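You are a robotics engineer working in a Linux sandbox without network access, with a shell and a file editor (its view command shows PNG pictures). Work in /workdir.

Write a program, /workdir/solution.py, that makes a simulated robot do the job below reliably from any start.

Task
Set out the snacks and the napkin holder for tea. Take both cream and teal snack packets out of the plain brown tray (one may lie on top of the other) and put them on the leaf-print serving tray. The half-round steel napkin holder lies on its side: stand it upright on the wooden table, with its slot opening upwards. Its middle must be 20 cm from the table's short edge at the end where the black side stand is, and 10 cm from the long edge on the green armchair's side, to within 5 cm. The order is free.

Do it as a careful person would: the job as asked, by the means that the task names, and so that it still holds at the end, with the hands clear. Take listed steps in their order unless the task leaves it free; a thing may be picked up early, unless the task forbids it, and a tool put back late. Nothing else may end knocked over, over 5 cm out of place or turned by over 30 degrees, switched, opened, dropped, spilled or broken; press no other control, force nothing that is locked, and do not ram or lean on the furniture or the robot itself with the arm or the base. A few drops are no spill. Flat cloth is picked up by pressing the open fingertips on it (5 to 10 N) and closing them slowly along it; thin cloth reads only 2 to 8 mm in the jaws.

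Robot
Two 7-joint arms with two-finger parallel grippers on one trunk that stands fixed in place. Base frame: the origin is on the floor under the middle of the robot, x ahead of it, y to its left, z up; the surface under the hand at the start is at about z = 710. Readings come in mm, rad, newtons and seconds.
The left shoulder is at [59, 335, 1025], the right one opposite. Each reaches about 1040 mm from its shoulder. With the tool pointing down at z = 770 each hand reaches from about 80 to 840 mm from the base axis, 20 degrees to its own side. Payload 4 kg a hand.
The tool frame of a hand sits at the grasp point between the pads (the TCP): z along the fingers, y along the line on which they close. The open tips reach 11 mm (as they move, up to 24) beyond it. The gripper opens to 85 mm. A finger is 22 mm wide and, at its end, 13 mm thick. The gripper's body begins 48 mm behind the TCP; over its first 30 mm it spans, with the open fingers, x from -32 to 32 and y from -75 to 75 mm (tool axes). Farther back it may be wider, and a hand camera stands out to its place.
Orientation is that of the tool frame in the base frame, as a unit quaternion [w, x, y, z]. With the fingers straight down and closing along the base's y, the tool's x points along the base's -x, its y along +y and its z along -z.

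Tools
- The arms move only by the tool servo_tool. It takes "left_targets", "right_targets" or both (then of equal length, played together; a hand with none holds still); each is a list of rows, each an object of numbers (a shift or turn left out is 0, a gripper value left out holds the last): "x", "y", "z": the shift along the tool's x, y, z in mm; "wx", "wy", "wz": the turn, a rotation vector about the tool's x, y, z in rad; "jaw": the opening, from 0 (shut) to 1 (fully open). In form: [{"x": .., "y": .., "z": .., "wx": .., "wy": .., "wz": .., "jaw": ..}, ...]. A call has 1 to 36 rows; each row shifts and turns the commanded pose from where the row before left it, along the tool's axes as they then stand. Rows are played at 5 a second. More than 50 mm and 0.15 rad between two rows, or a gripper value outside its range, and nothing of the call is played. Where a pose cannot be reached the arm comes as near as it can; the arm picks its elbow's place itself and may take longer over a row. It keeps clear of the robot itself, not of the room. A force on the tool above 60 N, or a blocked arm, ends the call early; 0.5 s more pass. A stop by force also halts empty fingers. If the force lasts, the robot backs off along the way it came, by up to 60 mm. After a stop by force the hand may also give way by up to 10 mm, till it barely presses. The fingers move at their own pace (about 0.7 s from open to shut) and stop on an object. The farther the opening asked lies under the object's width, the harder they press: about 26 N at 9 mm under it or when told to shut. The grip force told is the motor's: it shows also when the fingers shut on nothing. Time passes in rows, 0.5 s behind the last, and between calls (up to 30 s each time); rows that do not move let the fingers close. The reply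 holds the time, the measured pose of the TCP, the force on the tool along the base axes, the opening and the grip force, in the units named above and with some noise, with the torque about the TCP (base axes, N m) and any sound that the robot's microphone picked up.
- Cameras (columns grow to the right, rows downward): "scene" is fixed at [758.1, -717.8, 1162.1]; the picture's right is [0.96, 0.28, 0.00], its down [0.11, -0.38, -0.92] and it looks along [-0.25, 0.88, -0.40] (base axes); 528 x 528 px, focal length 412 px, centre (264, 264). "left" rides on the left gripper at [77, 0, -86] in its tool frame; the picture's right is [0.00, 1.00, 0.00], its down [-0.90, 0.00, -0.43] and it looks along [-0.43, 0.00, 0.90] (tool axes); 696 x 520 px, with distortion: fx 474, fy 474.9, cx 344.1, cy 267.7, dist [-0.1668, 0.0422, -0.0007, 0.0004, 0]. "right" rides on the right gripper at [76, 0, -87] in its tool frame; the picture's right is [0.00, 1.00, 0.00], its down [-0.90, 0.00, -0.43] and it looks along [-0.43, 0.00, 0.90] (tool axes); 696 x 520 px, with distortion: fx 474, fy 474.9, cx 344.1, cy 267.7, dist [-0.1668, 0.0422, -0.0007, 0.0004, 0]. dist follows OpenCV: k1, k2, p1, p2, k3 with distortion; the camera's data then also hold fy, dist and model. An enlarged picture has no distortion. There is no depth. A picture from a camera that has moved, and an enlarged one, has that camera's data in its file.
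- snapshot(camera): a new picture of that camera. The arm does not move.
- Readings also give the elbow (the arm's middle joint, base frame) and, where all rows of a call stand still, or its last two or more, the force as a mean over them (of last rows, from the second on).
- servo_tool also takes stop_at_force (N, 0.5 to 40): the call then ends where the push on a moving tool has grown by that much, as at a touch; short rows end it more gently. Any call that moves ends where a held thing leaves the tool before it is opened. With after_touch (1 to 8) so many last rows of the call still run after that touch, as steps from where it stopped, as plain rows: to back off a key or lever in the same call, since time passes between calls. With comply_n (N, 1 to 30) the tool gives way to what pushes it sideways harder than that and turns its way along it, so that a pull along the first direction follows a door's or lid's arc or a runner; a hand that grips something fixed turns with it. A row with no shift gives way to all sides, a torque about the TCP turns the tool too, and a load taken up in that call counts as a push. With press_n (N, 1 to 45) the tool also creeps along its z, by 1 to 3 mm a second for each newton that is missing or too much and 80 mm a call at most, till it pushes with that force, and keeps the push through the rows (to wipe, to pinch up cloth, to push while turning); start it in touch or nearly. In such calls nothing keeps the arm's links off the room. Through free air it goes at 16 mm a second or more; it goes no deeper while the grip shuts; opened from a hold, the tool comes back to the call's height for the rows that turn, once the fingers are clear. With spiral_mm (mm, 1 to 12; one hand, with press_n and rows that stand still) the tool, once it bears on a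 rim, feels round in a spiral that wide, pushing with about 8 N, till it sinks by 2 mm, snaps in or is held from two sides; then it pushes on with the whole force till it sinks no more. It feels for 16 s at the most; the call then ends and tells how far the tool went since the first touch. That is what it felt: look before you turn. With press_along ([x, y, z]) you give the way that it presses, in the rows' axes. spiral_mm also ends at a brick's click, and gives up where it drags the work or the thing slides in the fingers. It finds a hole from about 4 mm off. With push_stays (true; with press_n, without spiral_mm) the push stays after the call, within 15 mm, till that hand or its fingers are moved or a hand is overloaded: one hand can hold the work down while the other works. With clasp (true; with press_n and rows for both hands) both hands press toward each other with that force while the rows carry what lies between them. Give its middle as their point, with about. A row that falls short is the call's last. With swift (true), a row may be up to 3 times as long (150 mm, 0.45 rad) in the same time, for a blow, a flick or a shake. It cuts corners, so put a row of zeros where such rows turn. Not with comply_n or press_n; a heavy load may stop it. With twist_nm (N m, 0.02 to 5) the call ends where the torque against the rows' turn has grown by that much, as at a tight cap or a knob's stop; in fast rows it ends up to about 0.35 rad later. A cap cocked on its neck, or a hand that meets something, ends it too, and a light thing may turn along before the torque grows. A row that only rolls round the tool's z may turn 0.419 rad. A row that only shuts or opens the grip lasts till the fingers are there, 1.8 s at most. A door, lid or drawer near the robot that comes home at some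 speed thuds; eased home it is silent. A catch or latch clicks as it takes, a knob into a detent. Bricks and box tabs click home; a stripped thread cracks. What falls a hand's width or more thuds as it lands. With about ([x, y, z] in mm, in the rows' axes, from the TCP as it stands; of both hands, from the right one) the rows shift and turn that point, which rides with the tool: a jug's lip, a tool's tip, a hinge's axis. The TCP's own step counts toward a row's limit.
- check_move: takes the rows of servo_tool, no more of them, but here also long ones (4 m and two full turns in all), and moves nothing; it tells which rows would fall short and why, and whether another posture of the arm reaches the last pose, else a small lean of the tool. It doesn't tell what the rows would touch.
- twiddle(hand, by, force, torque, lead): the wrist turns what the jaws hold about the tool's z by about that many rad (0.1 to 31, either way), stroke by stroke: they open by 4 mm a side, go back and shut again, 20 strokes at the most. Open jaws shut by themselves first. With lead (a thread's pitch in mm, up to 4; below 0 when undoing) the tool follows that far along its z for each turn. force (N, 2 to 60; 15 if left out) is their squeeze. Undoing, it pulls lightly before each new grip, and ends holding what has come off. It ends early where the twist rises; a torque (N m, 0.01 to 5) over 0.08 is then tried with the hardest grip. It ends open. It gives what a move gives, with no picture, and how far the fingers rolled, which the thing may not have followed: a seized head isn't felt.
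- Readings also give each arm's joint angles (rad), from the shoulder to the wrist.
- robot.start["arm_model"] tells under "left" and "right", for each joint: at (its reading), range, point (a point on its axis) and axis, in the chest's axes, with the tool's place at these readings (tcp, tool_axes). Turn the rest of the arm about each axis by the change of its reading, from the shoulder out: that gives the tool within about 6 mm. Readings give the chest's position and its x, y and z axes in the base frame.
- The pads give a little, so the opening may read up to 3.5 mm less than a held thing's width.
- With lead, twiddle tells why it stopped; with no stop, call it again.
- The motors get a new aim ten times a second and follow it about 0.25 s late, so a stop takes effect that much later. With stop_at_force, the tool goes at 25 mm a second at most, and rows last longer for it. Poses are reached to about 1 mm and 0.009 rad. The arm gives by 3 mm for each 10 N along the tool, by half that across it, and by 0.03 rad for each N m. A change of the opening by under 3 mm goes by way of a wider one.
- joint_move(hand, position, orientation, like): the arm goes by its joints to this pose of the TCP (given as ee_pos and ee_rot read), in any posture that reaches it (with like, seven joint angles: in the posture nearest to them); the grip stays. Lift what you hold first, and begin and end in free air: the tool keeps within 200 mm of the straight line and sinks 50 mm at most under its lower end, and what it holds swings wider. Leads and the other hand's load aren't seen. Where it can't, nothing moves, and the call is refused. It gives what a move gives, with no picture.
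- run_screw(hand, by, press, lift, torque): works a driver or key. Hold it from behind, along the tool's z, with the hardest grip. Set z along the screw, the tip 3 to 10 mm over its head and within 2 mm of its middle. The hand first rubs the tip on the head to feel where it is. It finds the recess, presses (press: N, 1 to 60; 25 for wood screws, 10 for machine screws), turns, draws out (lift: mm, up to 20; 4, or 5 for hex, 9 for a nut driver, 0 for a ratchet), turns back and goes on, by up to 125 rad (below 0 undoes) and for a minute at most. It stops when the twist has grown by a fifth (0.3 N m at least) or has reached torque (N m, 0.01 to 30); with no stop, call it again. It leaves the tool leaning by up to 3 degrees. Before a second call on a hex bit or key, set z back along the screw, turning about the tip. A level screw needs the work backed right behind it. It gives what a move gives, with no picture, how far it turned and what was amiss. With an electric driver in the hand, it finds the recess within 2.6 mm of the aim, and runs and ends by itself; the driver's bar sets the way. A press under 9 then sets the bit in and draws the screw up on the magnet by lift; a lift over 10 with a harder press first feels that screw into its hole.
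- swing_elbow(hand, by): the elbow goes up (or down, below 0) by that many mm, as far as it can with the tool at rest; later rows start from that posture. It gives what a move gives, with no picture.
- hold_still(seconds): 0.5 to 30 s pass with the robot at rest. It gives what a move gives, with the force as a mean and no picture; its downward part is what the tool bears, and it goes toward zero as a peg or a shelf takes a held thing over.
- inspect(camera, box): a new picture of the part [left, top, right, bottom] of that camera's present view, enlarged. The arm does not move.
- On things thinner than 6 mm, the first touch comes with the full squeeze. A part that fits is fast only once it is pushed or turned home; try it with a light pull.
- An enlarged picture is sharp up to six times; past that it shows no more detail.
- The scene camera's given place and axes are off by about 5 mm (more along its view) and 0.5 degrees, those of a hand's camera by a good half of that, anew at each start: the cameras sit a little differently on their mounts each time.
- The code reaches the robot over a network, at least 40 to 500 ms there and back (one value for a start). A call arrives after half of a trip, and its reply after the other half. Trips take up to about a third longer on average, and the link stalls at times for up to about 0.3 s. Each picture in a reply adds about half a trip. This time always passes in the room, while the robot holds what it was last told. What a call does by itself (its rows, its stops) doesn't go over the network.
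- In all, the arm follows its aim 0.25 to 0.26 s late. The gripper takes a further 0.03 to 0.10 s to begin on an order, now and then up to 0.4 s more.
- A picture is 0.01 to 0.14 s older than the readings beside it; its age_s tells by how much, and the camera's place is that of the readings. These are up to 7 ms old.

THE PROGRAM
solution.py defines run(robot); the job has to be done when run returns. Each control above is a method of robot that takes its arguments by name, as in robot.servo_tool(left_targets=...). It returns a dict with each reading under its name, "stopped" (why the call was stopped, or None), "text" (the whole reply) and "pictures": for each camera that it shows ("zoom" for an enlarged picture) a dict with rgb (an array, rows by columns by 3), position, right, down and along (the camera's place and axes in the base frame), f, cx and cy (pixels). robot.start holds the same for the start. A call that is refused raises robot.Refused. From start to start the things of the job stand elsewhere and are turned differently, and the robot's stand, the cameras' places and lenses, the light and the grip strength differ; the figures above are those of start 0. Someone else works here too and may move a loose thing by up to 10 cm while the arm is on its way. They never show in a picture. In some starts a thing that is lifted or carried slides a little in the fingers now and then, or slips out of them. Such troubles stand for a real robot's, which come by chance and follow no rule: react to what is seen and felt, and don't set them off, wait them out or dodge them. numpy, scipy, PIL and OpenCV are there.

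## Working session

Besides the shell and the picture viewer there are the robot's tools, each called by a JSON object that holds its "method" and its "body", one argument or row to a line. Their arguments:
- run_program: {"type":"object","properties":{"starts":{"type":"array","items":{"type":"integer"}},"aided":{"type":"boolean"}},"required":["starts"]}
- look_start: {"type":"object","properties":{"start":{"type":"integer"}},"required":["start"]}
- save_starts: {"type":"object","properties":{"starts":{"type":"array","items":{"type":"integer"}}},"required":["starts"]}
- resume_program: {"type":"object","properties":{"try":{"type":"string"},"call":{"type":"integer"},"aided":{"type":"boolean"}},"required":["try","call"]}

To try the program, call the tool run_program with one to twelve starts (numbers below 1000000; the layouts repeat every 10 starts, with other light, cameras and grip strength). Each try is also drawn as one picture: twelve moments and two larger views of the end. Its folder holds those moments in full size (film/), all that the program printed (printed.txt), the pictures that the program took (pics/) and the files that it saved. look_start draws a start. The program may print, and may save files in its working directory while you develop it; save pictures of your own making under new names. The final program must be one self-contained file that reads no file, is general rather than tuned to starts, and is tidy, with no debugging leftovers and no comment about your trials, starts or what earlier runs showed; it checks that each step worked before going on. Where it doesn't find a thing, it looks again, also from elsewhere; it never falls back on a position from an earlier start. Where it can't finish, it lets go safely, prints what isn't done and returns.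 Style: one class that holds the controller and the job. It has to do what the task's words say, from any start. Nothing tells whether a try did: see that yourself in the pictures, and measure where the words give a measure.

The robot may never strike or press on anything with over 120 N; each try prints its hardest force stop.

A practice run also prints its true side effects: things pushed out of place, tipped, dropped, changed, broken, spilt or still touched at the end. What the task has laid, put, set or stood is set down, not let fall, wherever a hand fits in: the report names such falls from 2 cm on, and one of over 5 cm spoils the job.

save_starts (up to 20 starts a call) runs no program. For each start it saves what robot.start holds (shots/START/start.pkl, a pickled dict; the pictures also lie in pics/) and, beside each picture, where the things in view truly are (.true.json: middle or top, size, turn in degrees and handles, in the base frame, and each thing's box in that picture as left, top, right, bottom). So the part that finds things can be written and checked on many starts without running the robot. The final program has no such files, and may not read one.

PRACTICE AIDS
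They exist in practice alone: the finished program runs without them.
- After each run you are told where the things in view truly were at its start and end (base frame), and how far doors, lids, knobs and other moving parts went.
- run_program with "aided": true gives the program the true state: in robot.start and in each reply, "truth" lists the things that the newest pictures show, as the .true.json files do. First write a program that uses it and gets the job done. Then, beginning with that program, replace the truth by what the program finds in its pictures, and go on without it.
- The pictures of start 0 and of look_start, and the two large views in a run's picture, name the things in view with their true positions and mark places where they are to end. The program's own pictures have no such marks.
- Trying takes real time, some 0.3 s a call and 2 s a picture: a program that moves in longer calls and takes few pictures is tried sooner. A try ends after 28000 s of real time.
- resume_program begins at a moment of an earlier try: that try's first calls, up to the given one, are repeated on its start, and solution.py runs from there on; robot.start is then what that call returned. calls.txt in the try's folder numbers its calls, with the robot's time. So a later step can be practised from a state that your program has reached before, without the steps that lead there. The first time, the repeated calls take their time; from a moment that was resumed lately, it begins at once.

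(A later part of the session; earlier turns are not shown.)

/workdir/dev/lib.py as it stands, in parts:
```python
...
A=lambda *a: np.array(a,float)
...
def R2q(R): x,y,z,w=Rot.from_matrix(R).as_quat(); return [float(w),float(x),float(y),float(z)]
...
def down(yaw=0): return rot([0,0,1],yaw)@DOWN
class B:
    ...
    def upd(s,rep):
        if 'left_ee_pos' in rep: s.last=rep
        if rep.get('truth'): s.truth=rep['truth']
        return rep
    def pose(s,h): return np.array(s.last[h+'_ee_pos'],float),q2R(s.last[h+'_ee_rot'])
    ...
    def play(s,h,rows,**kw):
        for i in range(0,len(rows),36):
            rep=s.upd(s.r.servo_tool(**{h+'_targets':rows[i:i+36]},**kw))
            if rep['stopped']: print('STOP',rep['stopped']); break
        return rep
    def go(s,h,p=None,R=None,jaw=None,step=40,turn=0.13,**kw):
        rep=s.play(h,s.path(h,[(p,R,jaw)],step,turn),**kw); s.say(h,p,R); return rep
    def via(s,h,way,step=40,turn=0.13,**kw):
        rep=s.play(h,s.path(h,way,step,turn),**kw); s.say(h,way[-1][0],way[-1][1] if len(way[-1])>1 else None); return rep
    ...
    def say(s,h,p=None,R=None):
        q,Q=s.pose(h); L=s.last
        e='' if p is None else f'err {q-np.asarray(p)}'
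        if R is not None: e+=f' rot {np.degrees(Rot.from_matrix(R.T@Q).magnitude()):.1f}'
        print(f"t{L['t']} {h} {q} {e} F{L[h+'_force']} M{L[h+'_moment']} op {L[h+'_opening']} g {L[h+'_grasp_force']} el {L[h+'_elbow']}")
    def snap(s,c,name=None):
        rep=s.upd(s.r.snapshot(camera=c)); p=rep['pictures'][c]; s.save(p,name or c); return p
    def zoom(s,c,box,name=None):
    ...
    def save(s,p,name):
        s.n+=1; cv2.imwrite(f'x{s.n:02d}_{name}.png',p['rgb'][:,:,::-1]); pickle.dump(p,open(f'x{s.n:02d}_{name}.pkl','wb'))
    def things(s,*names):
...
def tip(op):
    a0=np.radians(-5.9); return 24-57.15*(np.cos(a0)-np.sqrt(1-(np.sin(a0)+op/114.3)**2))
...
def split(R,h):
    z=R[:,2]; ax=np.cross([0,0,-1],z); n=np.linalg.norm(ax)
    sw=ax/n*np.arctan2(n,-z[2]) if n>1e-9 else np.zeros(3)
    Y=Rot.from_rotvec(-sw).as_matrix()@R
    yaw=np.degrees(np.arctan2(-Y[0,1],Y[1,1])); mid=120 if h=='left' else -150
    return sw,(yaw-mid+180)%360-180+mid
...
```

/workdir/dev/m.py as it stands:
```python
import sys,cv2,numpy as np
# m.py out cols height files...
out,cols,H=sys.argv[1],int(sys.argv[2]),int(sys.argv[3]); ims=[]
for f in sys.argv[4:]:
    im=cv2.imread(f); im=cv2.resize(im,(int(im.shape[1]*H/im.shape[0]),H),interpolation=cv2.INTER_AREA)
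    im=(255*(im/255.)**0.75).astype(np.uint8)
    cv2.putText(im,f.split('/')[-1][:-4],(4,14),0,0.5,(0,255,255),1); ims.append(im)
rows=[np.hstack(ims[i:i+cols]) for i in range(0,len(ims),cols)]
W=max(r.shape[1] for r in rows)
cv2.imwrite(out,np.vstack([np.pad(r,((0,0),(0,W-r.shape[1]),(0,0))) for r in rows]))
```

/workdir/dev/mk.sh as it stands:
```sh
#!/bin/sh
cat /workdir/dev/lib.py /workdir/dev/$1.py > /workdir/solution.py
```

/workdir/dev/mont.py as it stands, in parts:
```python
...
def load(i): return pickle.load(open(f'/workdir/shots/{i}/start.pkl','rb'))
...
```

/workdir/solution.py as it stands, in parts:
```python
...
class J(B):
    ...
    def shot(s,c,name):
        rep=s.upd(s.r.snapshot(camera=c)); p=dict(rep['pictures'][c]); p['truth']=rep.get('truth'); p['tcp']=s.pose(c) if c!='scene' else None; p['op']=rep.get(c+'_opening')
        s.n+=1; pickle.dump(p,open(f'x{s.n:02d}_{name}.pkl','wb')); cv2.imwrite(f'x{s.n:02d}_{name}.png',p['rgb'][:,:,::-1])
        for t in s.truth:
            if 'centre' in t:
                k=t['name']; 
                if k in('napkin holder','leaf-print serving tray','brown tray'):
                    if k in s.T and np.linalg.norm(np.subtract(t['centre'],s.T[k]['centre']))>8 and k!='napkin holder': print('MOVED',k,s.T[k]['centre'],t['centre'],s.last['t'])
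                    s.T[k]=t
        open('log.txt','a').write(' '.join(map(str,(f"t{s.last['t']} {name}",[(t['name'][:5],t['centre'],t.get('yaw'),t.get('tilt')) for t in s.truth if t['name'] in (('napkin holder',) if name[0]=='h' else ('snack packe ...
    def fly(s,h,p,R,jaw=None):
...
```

```bash
cd /workdir; grep -h " p_\| watch" runs/009_start11/log.txt | tail -8| cut -c1-170; echo; grep -h " p_" runs/009_start14/log.txt | cut -c1-170; python3 - <<'E'
import pickle
for i in range(20):
    s=pickle.load(open(f'shots/{i}/start.pkl','rb')); print(i,s['left_joint angles'],s['right_joint angles'],s['left_elbow'][1])
E
python3 dev/m.py dev/v.png 4 300 $(ls runs/009_start11/x*_p_held.png runs/009_start11/x*_p_slip.png runs/009_start11/x*_p_fail.png) $(ls runs/009_start11/x*h_fail.png | tail -1) $(ls runs/009_start14/x*_p_held.png runs/009_start14/x*_p_look.png)
```

```text
t5.8 p_survey [('snack', [611.0, 178.0, 742.0], 89.0, 0), ('snack', [611.0, 177.0, 723.0], 90.0, 0)] 85.3 0.1
t66.5 watch [('snack', [611.0, 178.0, 742.0], 89.0, 0), ('snack', [611.0, 177.0, 723.0], 90.0, 0)] 85.3 0.1
t68.1 p_near1 [('snack', [611.0, 178.0, 742.0], 89.0, 0), ('snack', [611.0, 177.0, 723.0], 90.0, 0)] 85.3 0.1
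t69.6 p_near2 [('snack', [611.0, 178.0, 742.0], 89.0, 0), ('snack', [611.0, 177.0, 723.0], 90.0, 0)] 85.3 0.1
t85.1 p_held [('snack', [608.0, 172.0, 819.0], None, None), ('snack', [607.0, 193.0, 721.0], None, None)] 45.7 6.8
t87.5 watch [('snack', [557.0, -25.0, 815.0], None, None), ('snack', [607.0, 193.0, 721.0], None, None)] 85.3 0.2
t94.6 p_slip [('snack', [358.0, -426.0, 826.0], None, None), ('snack', [607.0, 193.0, 721.0], None, None)] 85.0 0.1
t96.9 p_fail [('snack', [400.0, -413.0, 835.0], None, None), ('snack', [607.0, 193.0, 721.0], None, None)] None None

t5.8 p_survey [('snack', [661.0, 178.0, 742.0], 89.0, 0), ('snack', [661.0, 177.0, 723.0], 90.0, 0)] 85.1 0.1
t68.1 p_near1 [('snack', [661.0, 178.0, 742.0], 89.0, 0), ('snack', [661.0, 177.0, 723.0], 90.0, 0)] 85.1 0.0
t69.7 p_near2 [('snack', [661.0, 178.0, 742.0], 89.0, 0), ('snack', [661.0, 177.0, 723.0], 90.0, 0)] 85.1 0.1
t76.5 p_held [('snack', [664.0, 177.0, 786.0], None, None), ('snack', [662.0, 176.0, 722.0], None, None)] 25.1 3.4
t95.3 p_watch [('snack', [549.0, 73.0, 891.0], None, None), ('snack', [662.0, 176.0, 722.0], None, None)] 84.8 0.0
t95.3 p_look [('snack', [549.0, 73.0, 891.0], None, None), ('snack', [662.0, 176.0, 722.0], None, None)] 85.5 0.0
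t97.1 p_near1 [('snack', [563.0, 49.0, 878.0], None, None), ('snack', [662.0, 176.0, 722.0], None, None)] 85.5 0.1
t98.8 p_near2 [('snack', [559.0, 23.0, 809.0], None, None), ('snack', [662.0, 176.0, 722.0], None, None)] 85.5 0.1
t105.2 p_held [('snack', [554.0, 17.0, 785.0], None, None), ('snack', [662.0, 176.0, 722.0], None, None)] 23.8 3.7
t124.5 p_watch [('snack', [546.0, 72.0, 894.0], None, None), ('snack', [662.0, 176.0, 722.0], None, None)] 84.8 0.0
t124.5 p_look [('snack', [546.0, 72.0, 894.0], None, None), ('snack', [662.0, 176.0, 722.0], None, None)] 84.8 0.0
t129.8 p_tray [('snack', [489.0, 76.0, 940.0], None, None), ('snack', [662.0, 176.0, 722.0], None, None)] 84.8 0.1
0 [-0.255, 0.538, -0.887, 1.429, 0.417, 1.37, 2.496] [-0.12, 0.557, -0.794, 1.342, 0.393, 1.401, 2.478] 392.5
1 [-0.253, 0.634, -0.932, 1.525, 0.525, 1.25, 2.388] [-0.117, 0.59, -0.752, 1.468, 0.412, 1.248, 2.459] 398.0
2 [1.005, 0.438, 1.363, 1.653, -0.433, 1.408, -2.73] [0.084, 0.609, -0.597, 1.319, 0.339, 1.312, 2.459] 180.8
3 [-0.401, 0.579, -1.03, 1.555, 0.508, 1.3, 2.447] [-0.384, 0.576, -1.084, 1.44, 0.508, 1.426, 2.436] 427.1
4 [-0.093, 0.503, -0.6, 1.508, 0.293, 1.222, 2.592] [-0.33, 0.503, -0.871, 1.536, 0.394, 1.286, 2.552] 354.4
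5 [-0.04, 0.604, -0.7, 1.417, 0.394, 1.262, 2.45] [-0.438, 0.478, -0.93, 1.588, 0.396, 1.276, 2.587] 348.7
6 [-0.127, 0.482, -0.602, 1.536, 0.284, 1.211, 2.62] [-0.365, 0.482, -0.92, 1.475, 0.384, 1.375, 2.569] 361.7
7 [-0.272, 0.616, -0.777, 1.508, 0.449, 1.201, 2.564] [-0.058, 0.627, -0.728, 1.449, 0.428, 1.229, 2.423] 400.4
8 [-0.417, 0.517, -0.915, 1.4, 0.407, 1.421, 2.648] [-0.002, 0.569, -0.693, 1.267, 0.353, 1.426, 2.48] 417.1
9 [-0.51, 0.695, -0.976, 1.482, 0.588, 1.279, 2.613] [-0.468, 0.792, -1.105, 1.41, 0.707, 1.367, 2.487] 464.2
10 [-0.393, 0.55, -1.023, 1.499, 0.475, 1.358, 2.477] [-0.251, 0.539, -0.899, 1.405, 0.421, 1.396, 2.492] 422.3
11 [-0.106, 0.606, -0.738, 1.492, 0.422, 1.208, 2.447] [-0.147, 0.552, -0.808, 1.368, 0.396, 1.386, 2.484] 361.2
12 [0.614, 0.625, 1.019, 1.583, -0.553, 1.248, -2.641] [0.037, 0.606, -0.684, 1.278, 0.374, 1.384, 2.443] 192.0
13 [-0.372, 0.532, -1.012, 1.438, 0.45, 1.417, 2.496] [-0.281, 0.489, -0.876, 1.389, 0.372, 1.433, 2.555] 414.1
14 [-0.19, 0.51, -0.819, 1.342, 0.367, 1.443, 2.532] [-0.606, 0.644, -1.363, 1.524, 0.63, 1.484, 2.37] 373.8
15 [-0.035, 0.564, -0.728, 1.276, 0.368, 1.435, 2.478] [-0.761, 0.62, -1.477, 1.548, 0.618, 1.534, 2.421] 342.8
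16 [-0.578, 0.565, -1.182, 1.597, 0.534, 1.342, 2.468] [-0.019, 0.602, -0.675, 1.407, 0.38, 1.265, 2.456] 459.4
17 [-0.29, 0.59, -0.906, 1.557, 0.483, 1.232, 2.443] [0.072, 0.609, -0.588, 1.361, 0.339, 1.271, 2.466] 404.7
18 [0.813, 0.435, 1.222, 1.576, -0.412, 1.421, -2.7] [-0.162, 0.583, -0.757, 1.534, 0.421, 1.194, 2.471] 205.4
19 [-0.489, 0.672, -0.986, 1.414, 0.56, 1.353, 2.627] [-0.11, 0.576, -0.77, 1.405, 0.401, 1.321, 2.466] 459.0
```

View /workdir/dev/v.png

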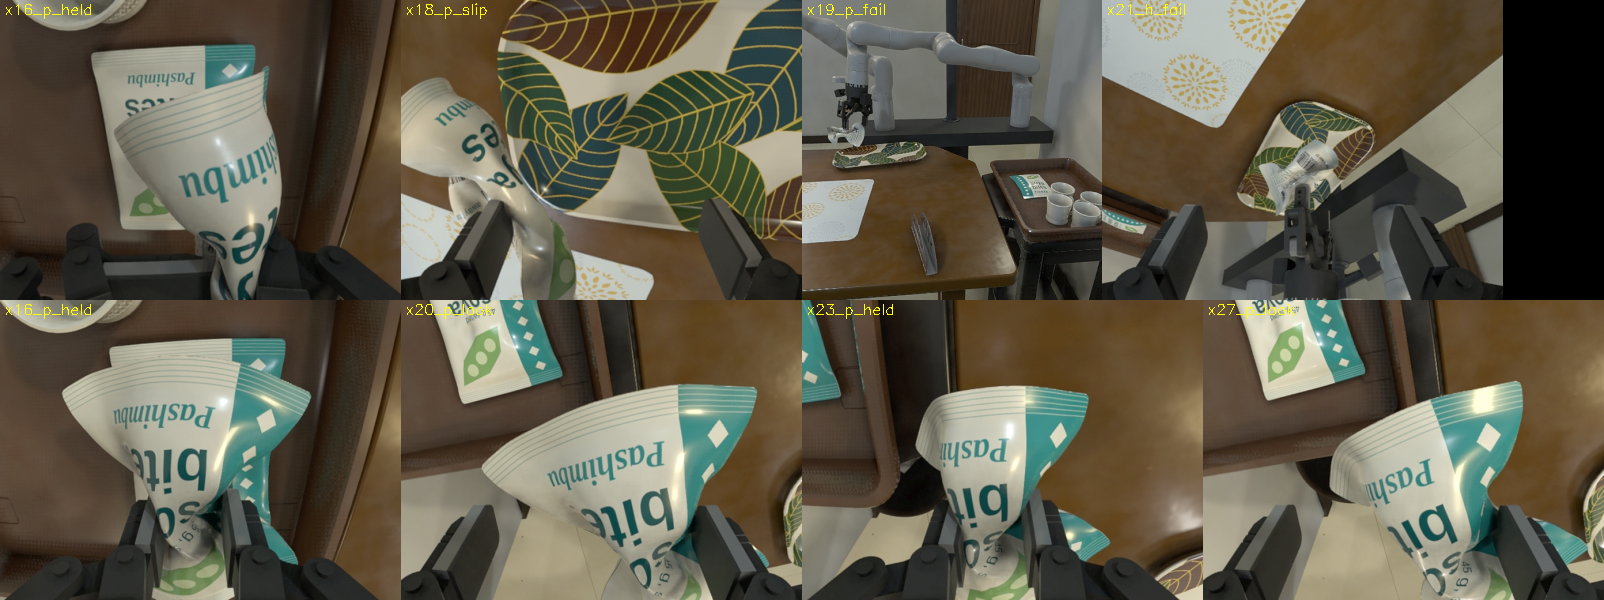

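```bash
cd /workdir; cat >> dev/lib.py <<'E'
import os,re
START=int((re.findall(r'start(\d+)',os.getcwd()) or [0])[0])
SH={'left':A(59,335,1025),'right':A(59,-335,1025)}
def wrap(a): return (a+180)%360-180
def posture(h,p,R):
    w=np.asarray(p)-310*R[:,2]-SH[h]; az=np.arctan2(w[1],w[0]); d=min(np.linalg.norm(w),730)
    j4=np.arccos((d*d-421**2-314**2)/(2*421*314)); j2=np.arctan2(np.hypot(*w[:2]),w[2])-np.arctan2(314*np.sin(j4),421+314*np.cos(j4))
    pitch=np.pi-np.arctan2(R[:2,2]@[np.cos(az),np.sin(az)],-R[2,2]); sg=-1 if h=='left' else 1
    tw=np.radians(wrap(split(R,h)[1]-np.degrees(az)-180))
    return [float(v) for v in (sg*az,j2,0,j4,0,pitch-j2-j4,sg*tw)]
def jmove(b,h,p,R):
    like=posture(h,p,R); t=b.last['t']
    b.upd(b.r.joint_move(hand=h,position=[float(v) for v in p],orientation=R2q(R),like=like))
    return like
E
cat > dev/e8.py <<'E'
class J(B):
    def say(s,*a): pass
    def rep(s,tag,h='left'):
        L=s.last; return f"{tag} F{np.array(L[h+'_force'])} M{np.linalg.norm(L[h+'_moment']):.2f} op{L[h+'_opening']:.0f} g{L[h+'_grasp_force']}"
    def shot(s,c,name):
        rep=s.upd(s.r.snapshot(camera=c)); p=dict(rep['pictures'][c]); p['truth']=rep.get('truth'); p['tcp']=s.pose(c) if c!='scene' else None; p['op']=rep.get(c+'_opening')
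        s.n+=1; pickle.dump(p,open(f'x{s.n:02d}_{name}.pkl','wb')); cv2.imwrite(f'x{s.n:02d}_{name}.png',p['rgb'][:,:,::-1])
        return [A(*t['centre']) for t in s.truth if t['name']=='snack packet']
VAR=[(dz,end) for dz in (-1,-5,-8) for end in (60,50,40,32)]
def run(robot):
    b=J(robot); h='left'; dz,end=VAR[START%12]; log=open('log.txt','w')
    P=lambda *a: print(*a,file=log,flush=True)
    P('VAR',dz,end)
    R=down(180)
    like=jmove(b,'right',[520,-480,1030],down(-170))
    like=jmove(b,h,[630,200,900],R); P('jm',b.last['t'],np.round(like,2).tolist(),b.last['left_joint angles'])
    for k in range(2):
        c=max([c for c in b.shot(h,'p_near1') if c[1]>80],key=lambda c:c[2])
        b.go(h,A(c[0],c[1],815),R,jaw=1); b.play(h,[{}])
        c=max([c for c in b.shot(h,'p_near2') if c[1]>80],key=lambda c:c[2])
        zt=max(c[2]+dz,715.5)
        b.via(h,[([*c[:2],zt+tip(85)+d],R) for d in (40,25,15,10,6,3,0)]); s1=b.rep('down')
        b.via(h,[([*c[:2],zt+tip(o)],R,o/85) for o in np.linspace(80,end,int((80-end)/5)+1)]); s2=b.rep('pinch')
        r1=b.go(h,[*c[:2],805],R,step=12); s3=b.rep('lift'); q=b.shot(h,'p_held')
        P(k,c,s1,'|',s2,'|',s3,[int(x[2]) for x in q],(r1['stopped'] or '')[:60])
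        d=A(640+0*k,-20-120*k,0)
        if max(x[2] for x in q)<765: b.go(h,[630,200,900],R,jaw=1); continue
        r2=b.via(h,[(A(*d[:2],805),R),(A(*d[:2],760),R)],step=30); s4=b.rep('carry')
        z=(717 if START%10==3 else 713)+tip(end)
        b.go(h,A(*d[:2],z),R,step=6)
        b.via(h,[(A(*d[:2],z),R,o/85) for o in np.linspace(end+8,85,4)]); s5=b.rep('open')
        b.go(h,A(*d[:2],830),R,step=15); q=b.shot(h,'p_put')
        P('   ',s4,(r2['stopped'] or '')[:60],'|',s5,'|',b.rep('up'),[x-d for x in q if x[1]<80 or x[2]>760], 'STUCK' if max(x[2] for x in q)>760 else '')
        if max(x[2] for x in q)>760: break
        b.go(h,[630,200,900],R)
E
dev/mk.sh e8; python3 -m py_compile solution.py
```

```text
(no output)
```

{"method": "run_program", "body": {
  "starts": [24,25,26,27,28,29,30,31,32,33,34,35],
  "aided": true
}}

```text
start 24: the program ran to its end; ended at 33 s after 15 calls; force stops 0; side effects: snack packet is still touched; picture: runs/010_start24/film.png
truly, at the start (base frame, mm): snack packet middle [661.0, 178.0, 742.0], turned 89.0 degrees; serving tray top [399.0, -288.0, 713.0], turned -75.0 degrees; snack packet middle [661.0, 177.0, 723.0], turned 90.0 degrees; napkin holder middle [621.0, 304.0, 725.0], turned 39.0 degrees; brown tray middle [722.0, 231.0, 731.0], turned -90.0 degrees; leaf-print serving tray middle [399.0, -288.0, 718.0], turned -75.0 degrees; tea cup middle [776.0, 233.0, 743.0], turned 10.0 degrees; tea cup middle [820.0, 278.0, 743.0], turned -92.0 degrees; tea cup middle [824.0, 205.0, 743.0], turned 80.0 degrees; tea cup middle [865.0, 251.0, 743.0], turned 87.0 degrees; placemat middle [708.0, -525.0, 710.0]
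truly, at the end (base frame, mm): snack packet middle [661.0, 0.0, 802.0]; serving tray top [399.0, -288.0, 713.0], turned -75.0 degrees; snack packet middle [662.0, 178.0, 723.0], turned 90.0 degrees; napkin holder middle [621.0, 304.0, 725.0], turned 39.0 degrees; brown tray middle [722.0, 230.0, 731.0], turned -90.0 degrees; tea cup middle [776.0, 233.0, 743.0], turned 10.0 degrees; tea cup middle [824.0, 205.0, 743.0], turned 80.0 degrees; tea cup middle [865.0, 251.0, 743.0], turned 87.0 degrees; tea cup middle [820.0, 278.0, 743.0], turned -92.0 degrees; placemat middle [708.0, -525.0, 710.0]; leaf-print serving tray middle [399.0, -288.0, 718.0], turned -75.0 degrees

start 25: the program ran to its end; ended at 34 s after 15 calls; force stops 0; side effects: snack packet tipped; snack packet is still touched; picture: runs/010_start25/film.png
truly, at the start (base frame, mm): snack packet middle [611.0, 178.0, 742.0], turned 89.0 degrees; serving tray top [315.0, -451.0, 713.0], turned -90.0 degrees; snack packet middle [611.0, 177.0, 723.0], turned 90.0 degrees; napkin holder middle [571.0, 304.0, 725.0], turned 39.0 degrees; brown tray middle [672.0, 231.0, 731.0], turned -90.0 degrees; tea cup middle [726.0, 233.0, 743.0], turned 10.0 degrees; leaf-print serving tray middle [315.0, -451.0, 718.0], turned -90.0 degrees; tea cup middle [774.0, 205.0, 743.0], turned 80.0 degrees; tea cup middle [770.0, 278.0, 743.0], turned -92.0 degrees; placemat middle [658.0, -525.0, 710.0]; tea cup middle [815.0, 251.0, 743.0], turned 87.0 degrees
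truly, at the end (base frame, mm): snack packet middle [650.0, -47.0, 792.0]; serving tray top [315.0, -451.0, 713.0], turned -90.0 degrees; snack packet middle [611.0, 178.0, 722.0]; napkin holder middle [571.0, 304.0, 725.0], turned 39.0 degrees; tea cup middle [774.0, 205.0, 743.0], turned 80.0 degrees; brown tray middle [672.0, 230.0, 731.0], turned -90.0 degrees; tea cup middle [726.0, 233.0, 743.0], turned 10.0 degrees; tea cup middle [815.0, 251.0, 743.0], turned 87.0 degrees; tea cup middle [770.0, 278.0, 743.0], turned -92.0 degrees; placemat middle [658.0, -525.0, 710.0]; leaf-print serving tray middle [315.0, -451.0, 718.0], turned -90.0 degrees
STOP stopped in row 5 (left hand): the held thing left the tool; the commanded pose is now the measured one

start 26: the program ran to its end; ended at 38 s after 15 calls; force stops 0; side effects: snack packet is still touched; picture: runs/010_start26/film.png
truly, at the start (base frame, mm): snack packet middle [661.0, 228.0, 742.0], turned 89.0 degrees; serving tray top [366.0, -337.0, 713.0], turned -96.0 degrees; snack packet middle [661.0, 227.0, 723.0], turned 90.0 degrees; napkin holder middle [621.0, 354.0, 725.0], turned 39.0 degrees; leaf-print serving tray middle [366.0, -337.0, 718.0], turned -96.0 degrees; brown tray middle [722.0, 281.0, 731.0], turned -90.0 degrees; tea cup middle [776.0, 283.0, 743.0], turned 10.0 degrees; tea cup middle [824.0, 255.0, 743.0], turned 80.0 degrees
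truly, at the end (base frame, mm): snack packet middle [639.0, -42.0, 803.0]; serving tray top [366.0, -337.0, 713.0], turned -96.0 degrees; snack packet middle [662.0, 227.0, 721.0]; napkin holder middle [621.0, 354.0, 725.0], turned 39.0 degrees; brown tray middle [722.0, 280.0, 731.0], turned -90.0 degrees; tea cup middle [824.0, 255.0, 743.0], turned 80.0 degrees; tea cup middle [776.0, 283.0, 743.0], turned 10.0 degrees; placemat middle [708.0, -475.0, 710.0]; leaf-print serving tray middle [366.0, -337.0, 718.0], turned -96.0 degrees; tea cup middle [865.0, 301.0, 743.0], turned 87.0 degrees; tea cup middle [820.0, 328.0, 743.0], turned -92.0 degrees

start 27: the program ran to its end; ended at 37 s after 15 calls; force stops 0; side effects: snack packet was dropped, not set down; snack packet was let fall 10 cm into its place; picture: runs/010_start27/film.png
truly, at the start (base frame, mm): snack packet middle [661.0, 178.0, 742.0], turned 89.0 degrees; serving tray top [437.0, -159.0, 713.0], turned 89.0 degrees; snack packet middle [661.0, 177.0, 723.0], turned 90.0 degrees; napkin holder middle [621.0, 304.0, 725.0], turned 39.0 degrees; leaf-print serving tray middle [437.0, -159.0, 718.0], turned 89.0 degrees; brown tray middle [722.0, 230.0, 731.0], turned -90.0 degrees; tea cup middle [776.0, 232.0, 743.0], turned 10.0 degrees
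truly, at the end (base frame, mm): snack packet middle [658.0, 6.0, 820.0]; serving tray top [437.0, -159.0, 713.0], turned 89.0 degrees; snack packet middle [662.0, 176.0, 722.0]; napkin holder middle [621.0, 304.0, 725.0], turned 39.0 degrees; leaf-print serving tray middle [437.0, -159.0, 718.0], turned 89.0 degrees; brown tray middle [722.0, 230.0, 731.0], turned -90.0 degrees; tea cup middle [776.0, 232.0, 743.0], turned 10.0 degrees; tea cup middle [824.0, 205.0, 743.0], turned 80.0 degrees; tea cup middle [866.0, 251.0, 743.0], turned 87.0 degrees; tea cup middle [820.0, 277.0, 743.0], turned -92.0 degrees; placemat middle [707.0, -525.0, 710.0]

start 28: the program ran to its end; ended at 37 s after 15 calls; force stops 0; side effects: snack packet is still touched; picture: runs/010_start28/film.png
truly, at the start (base frame, mm): snack packet middle [611.0, 228.0, 742.0], turned 89.0 degrees; serving tray top [390.0, -161.0, 713.0], turned 88.0 degrees; snack packet middle [611.0, 227.0, 723.0], turned 90.0 degrees; napkin holder middle [571.0, 354.0, 725.0], turned 39.0 degrees; leaf-print serving tray middle [390.0, -161.0, 718.0], turned 88.0 degrees; brown tray middle [672.0, 280.0, 731.0], turned -90.0 degrees; tea cup middle [726.0, 282.0, 743.0], turned 10.0 degrees; tea cup middle [774.0, 255.0, 743.0], turned 80.0 degrees; tea cup middle [770.0, 327.0, 743.0], turned -92.0 degrees
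truly, at the end (base frame, mm): snack packet middle [623.0, -37.0, 805.0]; serving tray top [390.0, -161.0, 713.0], turned 88.0 degrees; snack packet middle [611.0, 228.0, 721.0]; napkin holder middle [571.0, 354.0, 725.0], turned 39.0 degrees; leaf-print serving tray middle [390.0, -161.0, 718.0], turned 88.0 degrees; tea cup middle [774.0, 255.0, 743.0], turned 80.0 degrees; brown tray middle [672.0, 280.0, 731.0], turned -90.0 degrees; tea cup middle [726.0, 282.0, 743.0], turned 10.0 degrees; placemat middle [657.0, -475.0, 710.0]; tea cup middle [816.0, 301.0, 743.0], turned 87.0 degrees; tea cup middle [770.0, 327.0, 743.0], turned -92.0 degrees

start 29: the program ran to its end; ended at 30 s after 15 calls; force stops 0; side effects: snack packet is still touched; picture: runs/010_start29/film.png
truly, at the start (base frame, mm): snack packet middle [611.0, 228.0, 742.0], turned 89.0 degrees; serving tray top [342.0, -347.0, 713.0], turned -78.0 degrees; snack packet middle [611.0, 227.0, 723.0], turned 90.0 degrees; napkin holder middle [571.0, 354.0, 725.0], turned 39.0 degrees; brown tray middle [672.0, 280.0, 731.0], turned -90.0 degrees; tea cup middle [726.0, 282.0, 743.0], turned 10.0 degrees; leaf-print serving tray middle [342.0, -347.0, 718.0], turned -78.0 degrees; tea cup middle [774.0, 255.0, 743.0], turned 80.0 degrees; tea cup middle [770.0, 327.0, 743.0], turned -92.0 degrees; tea cup middle [816.0, 301.0, 743.0], turned 87.0 degrees; placemat middle [657.0, -475.0, 710.0]
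truly, at the end (base frame, mm): snack packet middle [639.0, -23.0, 839.0]; serving tray top [342.0, -347.0, 713.0], turned -78.0 degrees; snack packet middle [613.0, 234.0, 721.0]; napkin holder middle [571.0, 354.0, 725.0], turned 39.0 degrees; tea cup middle [774.0, 255.0, 743.0], turned 80.0 degrees; brown tray middle [672.0, 280.0, 731.0], turned -90.0 degrees; tea cup middle [726.0, 282.0, 743.0], turned 10.0 degrees; placemat middle [657.0, -475.0, 710.0]; tea cup middle [816.0, 301.0, 743.0], turned 87.0 degrees; leaf-print serving tray middle [342.0, -347.0, 718.0], turned -78.0 degrees; tea cup middle [770.0, 327.0, 743.0], turned -92.0 degrees

start 30: the program ran to its end; ended at 34 s after 15 calls; force stops 0; side effects: snack packet tipped; snack packet is still touched; picture: runs/010_start30/film.png
truly, at the start (base frame, mm): snack packet middle [661.0, 178.0, 742.0], turned 89.0 degrees; serving tray top [436.0, -147.0, 713.0], turned -179.0 degrees; snack packet middle [661.0, 177.0, 723.0], turned 90.0 degrees; napkin holder middle [621.0, 304.0, 725.0], turned 39.0 degrees; leaf-print serving tray middle [436.0, -147.0, 718.0], turned -179.0 degrees; brown tray middle [722.0, 230.0, 731.0], turned -90.0 degrees; tea cup middle [776.0, 232.0, 743.0], turned 10.0 degrees; tea cup middle [820.0, 277.0, 743.0], turned -92.0 degrees; tea cup middle [824.0, 205.0, 743.0], turned 80.0 degrees
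truly, at the end (base frame, mm): snack packet middle [636.0, -57.0, 803.0]; serving tray top [436.0, -147.0, 713.0], turned -179.0 degrees; snack packet middle [659.0, 177.0, 722.0]; napkin holder middle [621.0, 304.0, 725.0], turned 39.0 degrees; leaf-print serving tray middle [436.0, -147.0, 718.0], turned -179.0 degrees; brown tray middle [722.0, 230.0, 731.0], turned -90.0 degrees; tea cup middle [776.0, 232.0, 743.0], turned 10.0 degrees; tea cup middle [824.0, 205.0, 743.0], turned 80.0 degrees; tea cup middle [866.0, 251.0, 743.0], turned 87.0 degrees; tea cup middle [820.0, 277.0, 743.0], turned -92.0 degrees; placemat middle [707.0, -525.0, 710.0]
STOP stopped in row 9 (left hand): the held thing left the tool; the commanded pose is now the measured one

start 31: the program ran to its end; ended at 35 s after 15 calls; force stops 0; side effects: snack packet is still touched; picture: runs/010_start31/film.png
truly, at the start (base frame, mm): snack packet middle [611.0, 178.0, 742.0], turned 89.0 degrees; serving tray top [326.0, -312.0, 713.0], turned -80.0 degrees; snack packet middle [611.0, 177.0, 723.0], turned 90.0 degrees; napkin holder middle [571.0, 304.0, 725.0], turned 39.0 degrees; brown tray middle [672.0, 231.0, 731.0], turned -90.0 degrees; tea cup middle [726.0, 233.0, 743.0], turned 10.0 degrees; tea cup middle [770.0, 278.0, 743.0], turned -92.0 degrees; tea cup middle [774.0, 205.0, 743.0], turned 80.0 degrees; tea cup middle [815.0, 251.0, 743.0], turned 87.0 degrees; leaf-print serving tray middle [326.0, -312.0, 718.0], turned -80.0 degrees
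truly, at the end (base frame, mm): snack packet middle [640.0, 4.0, 822.0]; serving tray top [326.0, -312.0, 713.0], turned -80.0 degrees; snack packet middle [610.0, 180.0, 722.0]; napkin holder middle [571.0, 304.0, 725.0], turned 39.0 degrees; tea cup middle [774.0, 205.0, 743.0], turned 80.0 degrees; brown tray middle [672.0, 230.0, 731.0], turned -90.0 degrees; tea cup middle [726.0, 233.0, 743.0], turned 10.0 degrees; tea cup middle [815.0, 251.0, 743.0], turned 87.0 degrees; tea cup middle [770.0, 278.0, 743.0], turned -92.0 degrees; placemat middle [658.0, -525.0, 710.0]; leaf-print serving tray middle [326.0, -312.0, 718.0], turned -80.0 degrees

start 32: the program ran to its end; ended at 52 s after 25 calls; force stops 0; side effects: snack packet is still touched; picture: runs/010_start32/film.png
truly, at the start (base frame, mm): snack packet middle [611.0, 228.0, 742.0], turned 89.0 degrees; serving tray top [380.0, -209.0, 713.0], turned 82.0 degrees; snack packet middle [611.0, 227.0, 723.0], turned 90.0 degrees; napkin holder middle [571.0, 354.0, 725.0], turned 39.0 degrees; brown tray middle [672.0, 280.0, 731.0], turned -90.0 degrees; tea cup middle [726.0, 282.0, 743.0], turned 10.0 degrees; leaf-print serving tray middle [380.0, -209.0, 718.0], turned 82.0 degrees; tea cup middle [770.0, 327.0, 743.0], turned -92.0 degrees; tea cup middle [774.0, 255.0, 743.0], turned 80.0 degrees; tea cup middle [816.0, 301.0, 743.0], turned 87.0 degrees
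truly, at the end (base frame, mm): snack packet middle [623.0, 196.0, 875.0]; serving tray top [380.0, -209.0, 713.0], turned 82.0 degrees; snack packet middle [613.0, 229.0, 721.0]; napkin holder middle [571.0, 354.0, 725.0], turned 39.0 degrees; brown tray middle [672.0, 280.0, 731.0], turned -90.0 degrees; tea cup middle [726.0, 282.0, 743.0], turned 10.0 degrees; tea cup middle [774.0, 255.0, 743.0], turned 80.0 degrees; tea cup middle [770.0, 327.0, 743.0], turned -92.0 degrees; tea cup middle [816.0, 301.0, 743.0], turned 87.0 degrees; placemat middle [657.0, -475.0, 710.0]; leaf-print serving tray middle [380.0, -209.0, 718.0], turned 82.0 degrees
STOP stopped in row 4 (left hand): the held thing left the tool; the commanded pose is now the measured one

start 33: the program ran to its end; ended at 32 s after 15 calls; force stops 0; side effects: snack packet is still touched; picture: runs/010_start33/film.png
truly, at the start (base frame, mm): snack packet middle [661.0, 178.0, 742.0], turned 89.0 degrees; serving tray top [544.0, -134.0, 713.0], turned -177.0 degrees; snack packet middle [661.0, 177.0, 723.0], turned 90.0 degrees; napkin holder middle [621.0, 304.0, 725.0], turned 39.0 degrees; leaf-print serving tray middle [544.0, -134.0, 718.0], turned -177.0 degrees; brown tray middle [722.0, 230.0, 731.0], turned -90.0 degrees; tea cup middle [776.0, 232.0, 743.0], turned 10.0 degrees; tea cup middle [824.0, 205.0, 743.0], turned 80.0 degrees; tea cup middle [820.0, 277.0, 743.0], turned -92.0 degrees; tea cup middle [866.0, 251.0, 743.0], turned 87.0 degrees
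truly, at the end (base frame, mm): snack packet middle [638.0, -37.0, 820.0]; serving tray top [544.0, -134.0, 713.0], turned -177.0 degrees; snack packet middle [661.0, 181.0, 721.0]; napkin holder middle [621.0, 304.0, 725.0], turned 39.0 degrees; leaf-print serving tray middle [544.0, -134.0, 718.0], turned -177.0 degrees; brown tray middle [722.0, 230.0, 731.0], turned -90.0 degrees; tea cup middle [776.0, 232.0, 743.0], turned 10.0 degrees; tea cup middle [824.0, 205.0, 743.0], turned 80.0 degrees; tea cup middle [866.0, 251.0, 743.0], turned 87.0 degrees; tea cup middle [820.0, 277.0, 743.0], turned -92.0 degrees; placemat middle [707.0, -525.0, 710.0]

start 34: the program ran to its end; ended at 36 s after 15 calls; force stops 0; side effects: snack packet is still touched; picture: runs/010_start34/film.png
truly, at the start (base frame, mm): snack packet middle [661.0, 178.0, 742.0], turned 89.0 degrees; serving tray top [399.0, -288.0, 713.0], turned -75.0 degrees; snack packet middle [661.0, 177.0, 723.0], turned 90.0 degrees; napkin holder middle [621.0, 304.0, 725.0], turned 39.0 degrees; leaf-print serving tray middle [399.0, -288.0, 718.0], turned -75.0 degrees; brown tray middle [722.0, 230.0, 731.0], turned -90.0 degrees; tea cup middle [776.0, 232.0, 743.0], turned 10.0 degrees; tea cup middle [824.0, 205.0, 743.0], turned 80.0 degrees; tea cup middle [820.0, 277.0, 743.0], turned -92.0 degrees
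truly, at the end (base frame, mm): snack packet middle [645.0, -46.0, 822.0]; serving tray top [399.0, -288.0, 713.0], turned -75.0 degrees; snack packet middle [662.0, 185.0, 722.0]; napkin holder middle [621.0, 304.0, 725.0], turned 39.0 degrees; brown tray middle [722.0, 230.0, 731.0], turned -90.0 degrees; tea cup middle [776.0, 232.0, 743.0], turned 10.0 degrees; tea cup middle [824.0, 205.0, 743.0], turned 80.0 degrees; tea cup middle [866.0, 251.0, 743.0], turned 87.0 degrees; tea cup middle [820.0, 277.0, 743.0], turned -92.0 degrees; placemat middle [707.0, -525.0, 710.0]; leaf-print serving tray middle [399.0, -288.0, 718.0], turned -75.0 degrees

start 35: the program ran to its end; ended at 36 s after 15 calls; force stops 0; side effects: snack packet tipped; snack packet is still touched; picture: runs/010_start35/film.png
truly, at the start (base frame, mm): snack packet middle [611.0, 178.0, 742.0], turned 89.0 degrees; serving tray top [315.0, -451.0, 713.0], turned -90.0 degrees; snack packet middle [611.0, 177.0, 723.0], turned 90.0 degrees; napkin holder middle [571.0, 304.0, 725.0], turned 39.0 degrees; brown tray middle [672.0, 230.0, 731.0], turned -90.0 degrees; placemat middle [657.0, -525.0, 710.0]; tea cup middle [726.0, 232.0, 743.0], turned 10.0 degrees; tea cup middle [774.0, 205.0, 743.0], turned 80.0 degrees; leaf-print serving tray middle [315.0, -451.0, 718.0], turned -90.0 degrees; tea cup middle [770.0, 277.0, 743.0], turned -92.0 degrees; tea cup middle [816.0, 251.0, 743.0], turned 87.0 degrees
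truly, at the end (base frame, mm): snack packet middle [649.0, -35.0, 815.0]; serving tray top [315.0, -451.0, 713.0], turned -90.0 degrees; snack packet middle [611.0, 190.0, 722.0]; napkin holder middle [571.0, 304.0, 725.0], turned 39.0 degrees; tea cup middle [774.0, 205.0, 743.0], turned 80.0 degrees; brown tray middle [672.0, 230.0, 731.0], turned -90.0 degrees; tea cup middle [726.0, 232.0, 743.0], turned 10.0 degrees; tea cup middle [816.0, 251.0, 743.0], turned 87.0 degrees; tea cup middle [770.0, 277.0, 743.0], turned -92.0 degrees; placemat middle [657.0, -525.0, 710.0]; leaf-print serving tray middle [315.0, -451.0, 718.0], turned -90.0 degrees
```

```bash
cd /workdir; for d in runs/010_*; do echo $d; cat $d/log.txt | grep -v ^jm | sed 's/  */ /g'; done; grep -h ^jm runs/010_start3[0-2]/log.txt
```

```text
runs/010_start24
VAR -1 60
0 [661. 178. 742.] down F[-0.3 -0.2 0. ] M0.08 op86 g0.9 | pinch F[-0.6 0.2 0.5] M0.23 op59 g2.2 | lift F[0. 0.2 0.3] M0.46 op59 g0.2 [779, 723] 
 carry F[ 0.7 -0.1 0.2] M0.20 op60 g0.1 | open F[ 1.1 -0.9 1.9] M0.51 op85 g0.0 | up F[-0.3 0.2 -0.6] M0.30 op85 g0.0 [array([ 20., 18., 803.])] STUCK
runs/010_start25
VAR -1 50
0 [611. 178. 742.] down F[ 1.1 -0.3 0.2] M0.28 op86 g0.1 | pinch F[-0.3 0.3 0.2] M0.26 op49 g1.6 | lift F[-0.7 -0.3 -0.2] M0.33 op48 g1.6 [784, 722] 
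 carry F[ 0.2 0.4 -0.4] M0.29 op52 g0.0 stopped in row 5 (left hand): the held thing left the tool; | open F[ 0.5 -0.4 0.4] M0.06 op85 g0.1 | up F[ 0.3 0. -1.1] M0.09 op85 g0.0 [array([ 11., -27., 793.])] STUCK
runs/010_start26
VAR -1 40
0 [661. 228. 742.] down F[ 0.3 -0.2 0.6] M0.43 op85 g0.0 | pinch F[-0.1 0.8 1.1] M0.34 op39 g2.6 | lift F[-0.1 -0.1 -1.1] M0.38 op38 g0.9 [780, 721] 
 carry F[ 0.3 0.6 -0.8] M0.28 op38 g0.6 | open F[-0.4 -1.1 0.6] M0.47 op86 g0.1 | up F[ 0.5 0.2 -0.8] M0.10 op85 g0.0 [array([ -2., -20., 802.])] STUCK
runs/010_start27
VAR -1 32
0 [661. 178. 742.] down F[-0.8 0.5 0.5] M0.24 op85 g0.0 | pinch F[ 1.5 1.4 -0.1] M0.31 op31 g3.5 | lift F[ 1.2 -0.2 -1.4] M0.22 op30 g1.0 [782, 722] 
 carry F[ 0.2 0.5 -0.3] M0.09 op30 g1.1 | open F[ 0.6 -1.1 0.5] M0.10 op86 g0.4 | up F[-0.3 -0.1 -1. ] M0.15 op86 g0.0 [array([ 17., 28., 818.])] STUCK
runs/010_start28
VAR -5 60
0 [611. 228. 742.] down F[-0.5 -0.9 1.5] M0.08 op87 g1.4 | pinch F[0. 0. 1.7] M0.22 op57 g1.3 | lift F[ 0.7 0.6 -0.1] M0.18 op57 g0.3 [789, 721] 
 carry F[-0.5 -0.4 0. ] M0.22 op57 g0.7 | open F[-0.2 0.6 -0.3] M0.12 op85 g0.1 | up F[-0.5 -0.1 -1.2] M0.08 op85 g0.2 [array([-14., -16., 804.])] STUCK
runs/010_start29
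VAR -5 50
0 [611. 228. 742.] down F[ 0.5 -0.2 0.1] M0.17 op85 g0.1 | pinch F[ 0.1 -0.3 0.4] M0.21 op51 g2.3 | lift F[ 0.6 0.1 -0.5] M0.12 op50 g2.0 [790, 721] 
 carry F[-0.2 0.6 0.2] M0.33 op50 g0.2 | open F[-1.1 0.1 -0.5] M0.33 op86 g0.1 | up F[-0.1 -0.1 0.2] M0.30 op84 g0.2 [array([ -1., -3., 840.])] STUCK
runs/010_start30
VAR -5 40
0 [661. 178. 742.] down F[-0.1 -0.6 0.5] M0.57 op84 g0.0 | pinch F[ 0.1 -0.8 0.9] M0.38 op39 g3.3 | lift F[-0.5 0.4 -0.7] M0.37 op45 g2.5 [793, 722] 
 carry F[-0.2 0.3 -0.4] M0.03 op40 g0.0 stopped in row 9 (left hand): the held thing left the tool; | open F[0.7 0. 0.8] M0.24 op85 g0.1 | up F[-0.7 0.1 0. ] M0.32 op85 g0.0 [array([ -4., -37., 803.])] STUCK
runs/010_start31
VAR -5 32
0 [611. 178. 742.] down F[-0.1 -1.5 0.9] M0.06 op86 g0.0 | pinch F[0.4 1.1 1.1] M0.50 op32 g2.9 | lift F[-0.2 -0.3 -0.1] M0.47 op32 g1.7 [785, 722] 
 carry F[ 0. -0.5 -1.2] M0.44 op32 g1.8 | open F[-0.6 0. -1.4] M0.36 op85 g0.1 | up F[ 0.1 0.4 -0.5] M0.33 op85 g0.0 [array([ 0., 25., 822.])] STUCK
runs/010_start32
VAR -8 60
0 [611. 228. 742.] down F[ 0.8 -0.3 1.6] M0.15 op86 g0.2 | pinch F[-0.5 0.7 -0.1] M0.26 op61 g0.7 | lift F[ 0.2 -1.1 1. ] M0.25 op60 g0.0 [745, 721] stopped in row 4 (left hand): the held thing left the tool; 
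1 [628. 168. 786.] down F[-0.1 -0.1 -0.9] M0.24 op86 g0.2 | pinch F[-0.2 -0.1 -0.2] M0.23 op60 g0.0 | lift F[ 0. -0.1 1.1] M0.23 op60 g0.0 [768, 721] 
 carry F[ 0.1 0. -0.3] M0.25 op60 g0.0 | open F[-0.7 -1.3 -0.1] M0.24 op68 g0.1 | up F[-0.5 -0.6 -0.6] M0.28 op68 g0.0 [array([ -9., 4., 746.])] 
runs/010_start33
VAR -8 50
0 [661. 178. 742.] down F[-1.6 0.7 1.7] M0.07 op86 g0.1 | pinch F[0.1 0. 1.1] M0.46 op49 g2.8 | lift F[ 0.4 -0.8 -0.3] M0.42 op49 g0.9 [793, 721] 
 carry F[ 0.7 -0.6 -0.6] M0.50 op49 g1.6 | open F[0. 0.7 0.2] M0.28 op85 g0.2 | up F[ 1.5 -0.8 -0.2] M0.19 op85 g0.1 [array([ -2., -17., 822.])] STUCK
runs/010_start34
VAR -8 40
0 [661. 178. 742.] down F[0.7 0.9 1.5] M0.23 op85 g0.0 | pinch F[ 0.7 -0.9 1. ] M0.41 op40 g2.1 | lift F[-0.1 0. -0.2] M0.24 op39 g1.6 [791, 722] 
 carry F[ 0.9 0.3 -0.7] M0.19 op39 g1.3 | open F[-0.1 0.6 -0.5] M0.22 op85 g0.0 | up F[-0.3 0. -0.8] M0.21 op85 g0.0 [array([ 5., -26., 821.])] STUCK
runs/010_start35
VAR -8 32
0 [611. 178. 742.] down F[-0.4 -0.1 1.2] M0.33 op85 g0.0 | pinch F[0.3 0.6 2.6] M0.08 op30 g4.0 | lift F[-0.7 -0.8 0.2] M0.20 op29 g1.4 [786, 722] 
 carry F[-0.2 -0.9 0. ] M0.04 op29 g0.8 | open F[-0.7 -0.4 0.1] M0.12 op85 g0.1 | up F[ 0.9 0.5 -1.4] M0.21 op85 g0.0 [array([ 9., -15., 815.])] STUCK
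jm 15.5 [0.23, 0.78, 0.0, 1.17, 0.0, 1.19, -0.23] [0.22, 0.768, -0.002, 1.189, -0.002, 1.183, -0.22]
jm 15.8 [0.23, 0.78, 0.0, 1.17, 0.0, 1.19, -0.23] [0.223, 0.768, 0.003, 1.187, -0.003, 1.185, -0.216]
jm 14.0 [0.23, 0.78, 0.0, 1.17, 0.0, 1.19, -0.23] [0.225, 0.771, 0.009, 1.18, -0.005, 1.192, -0.222]
```

```bash
cd /workdir; python3 dev/m.py dev/v.png 4 330 runs/010_start{24,26,29,31}/x*_p_held.png runs/010_start{24,26,29,31}/x*_p_put.png
```

```text
(no output)
```

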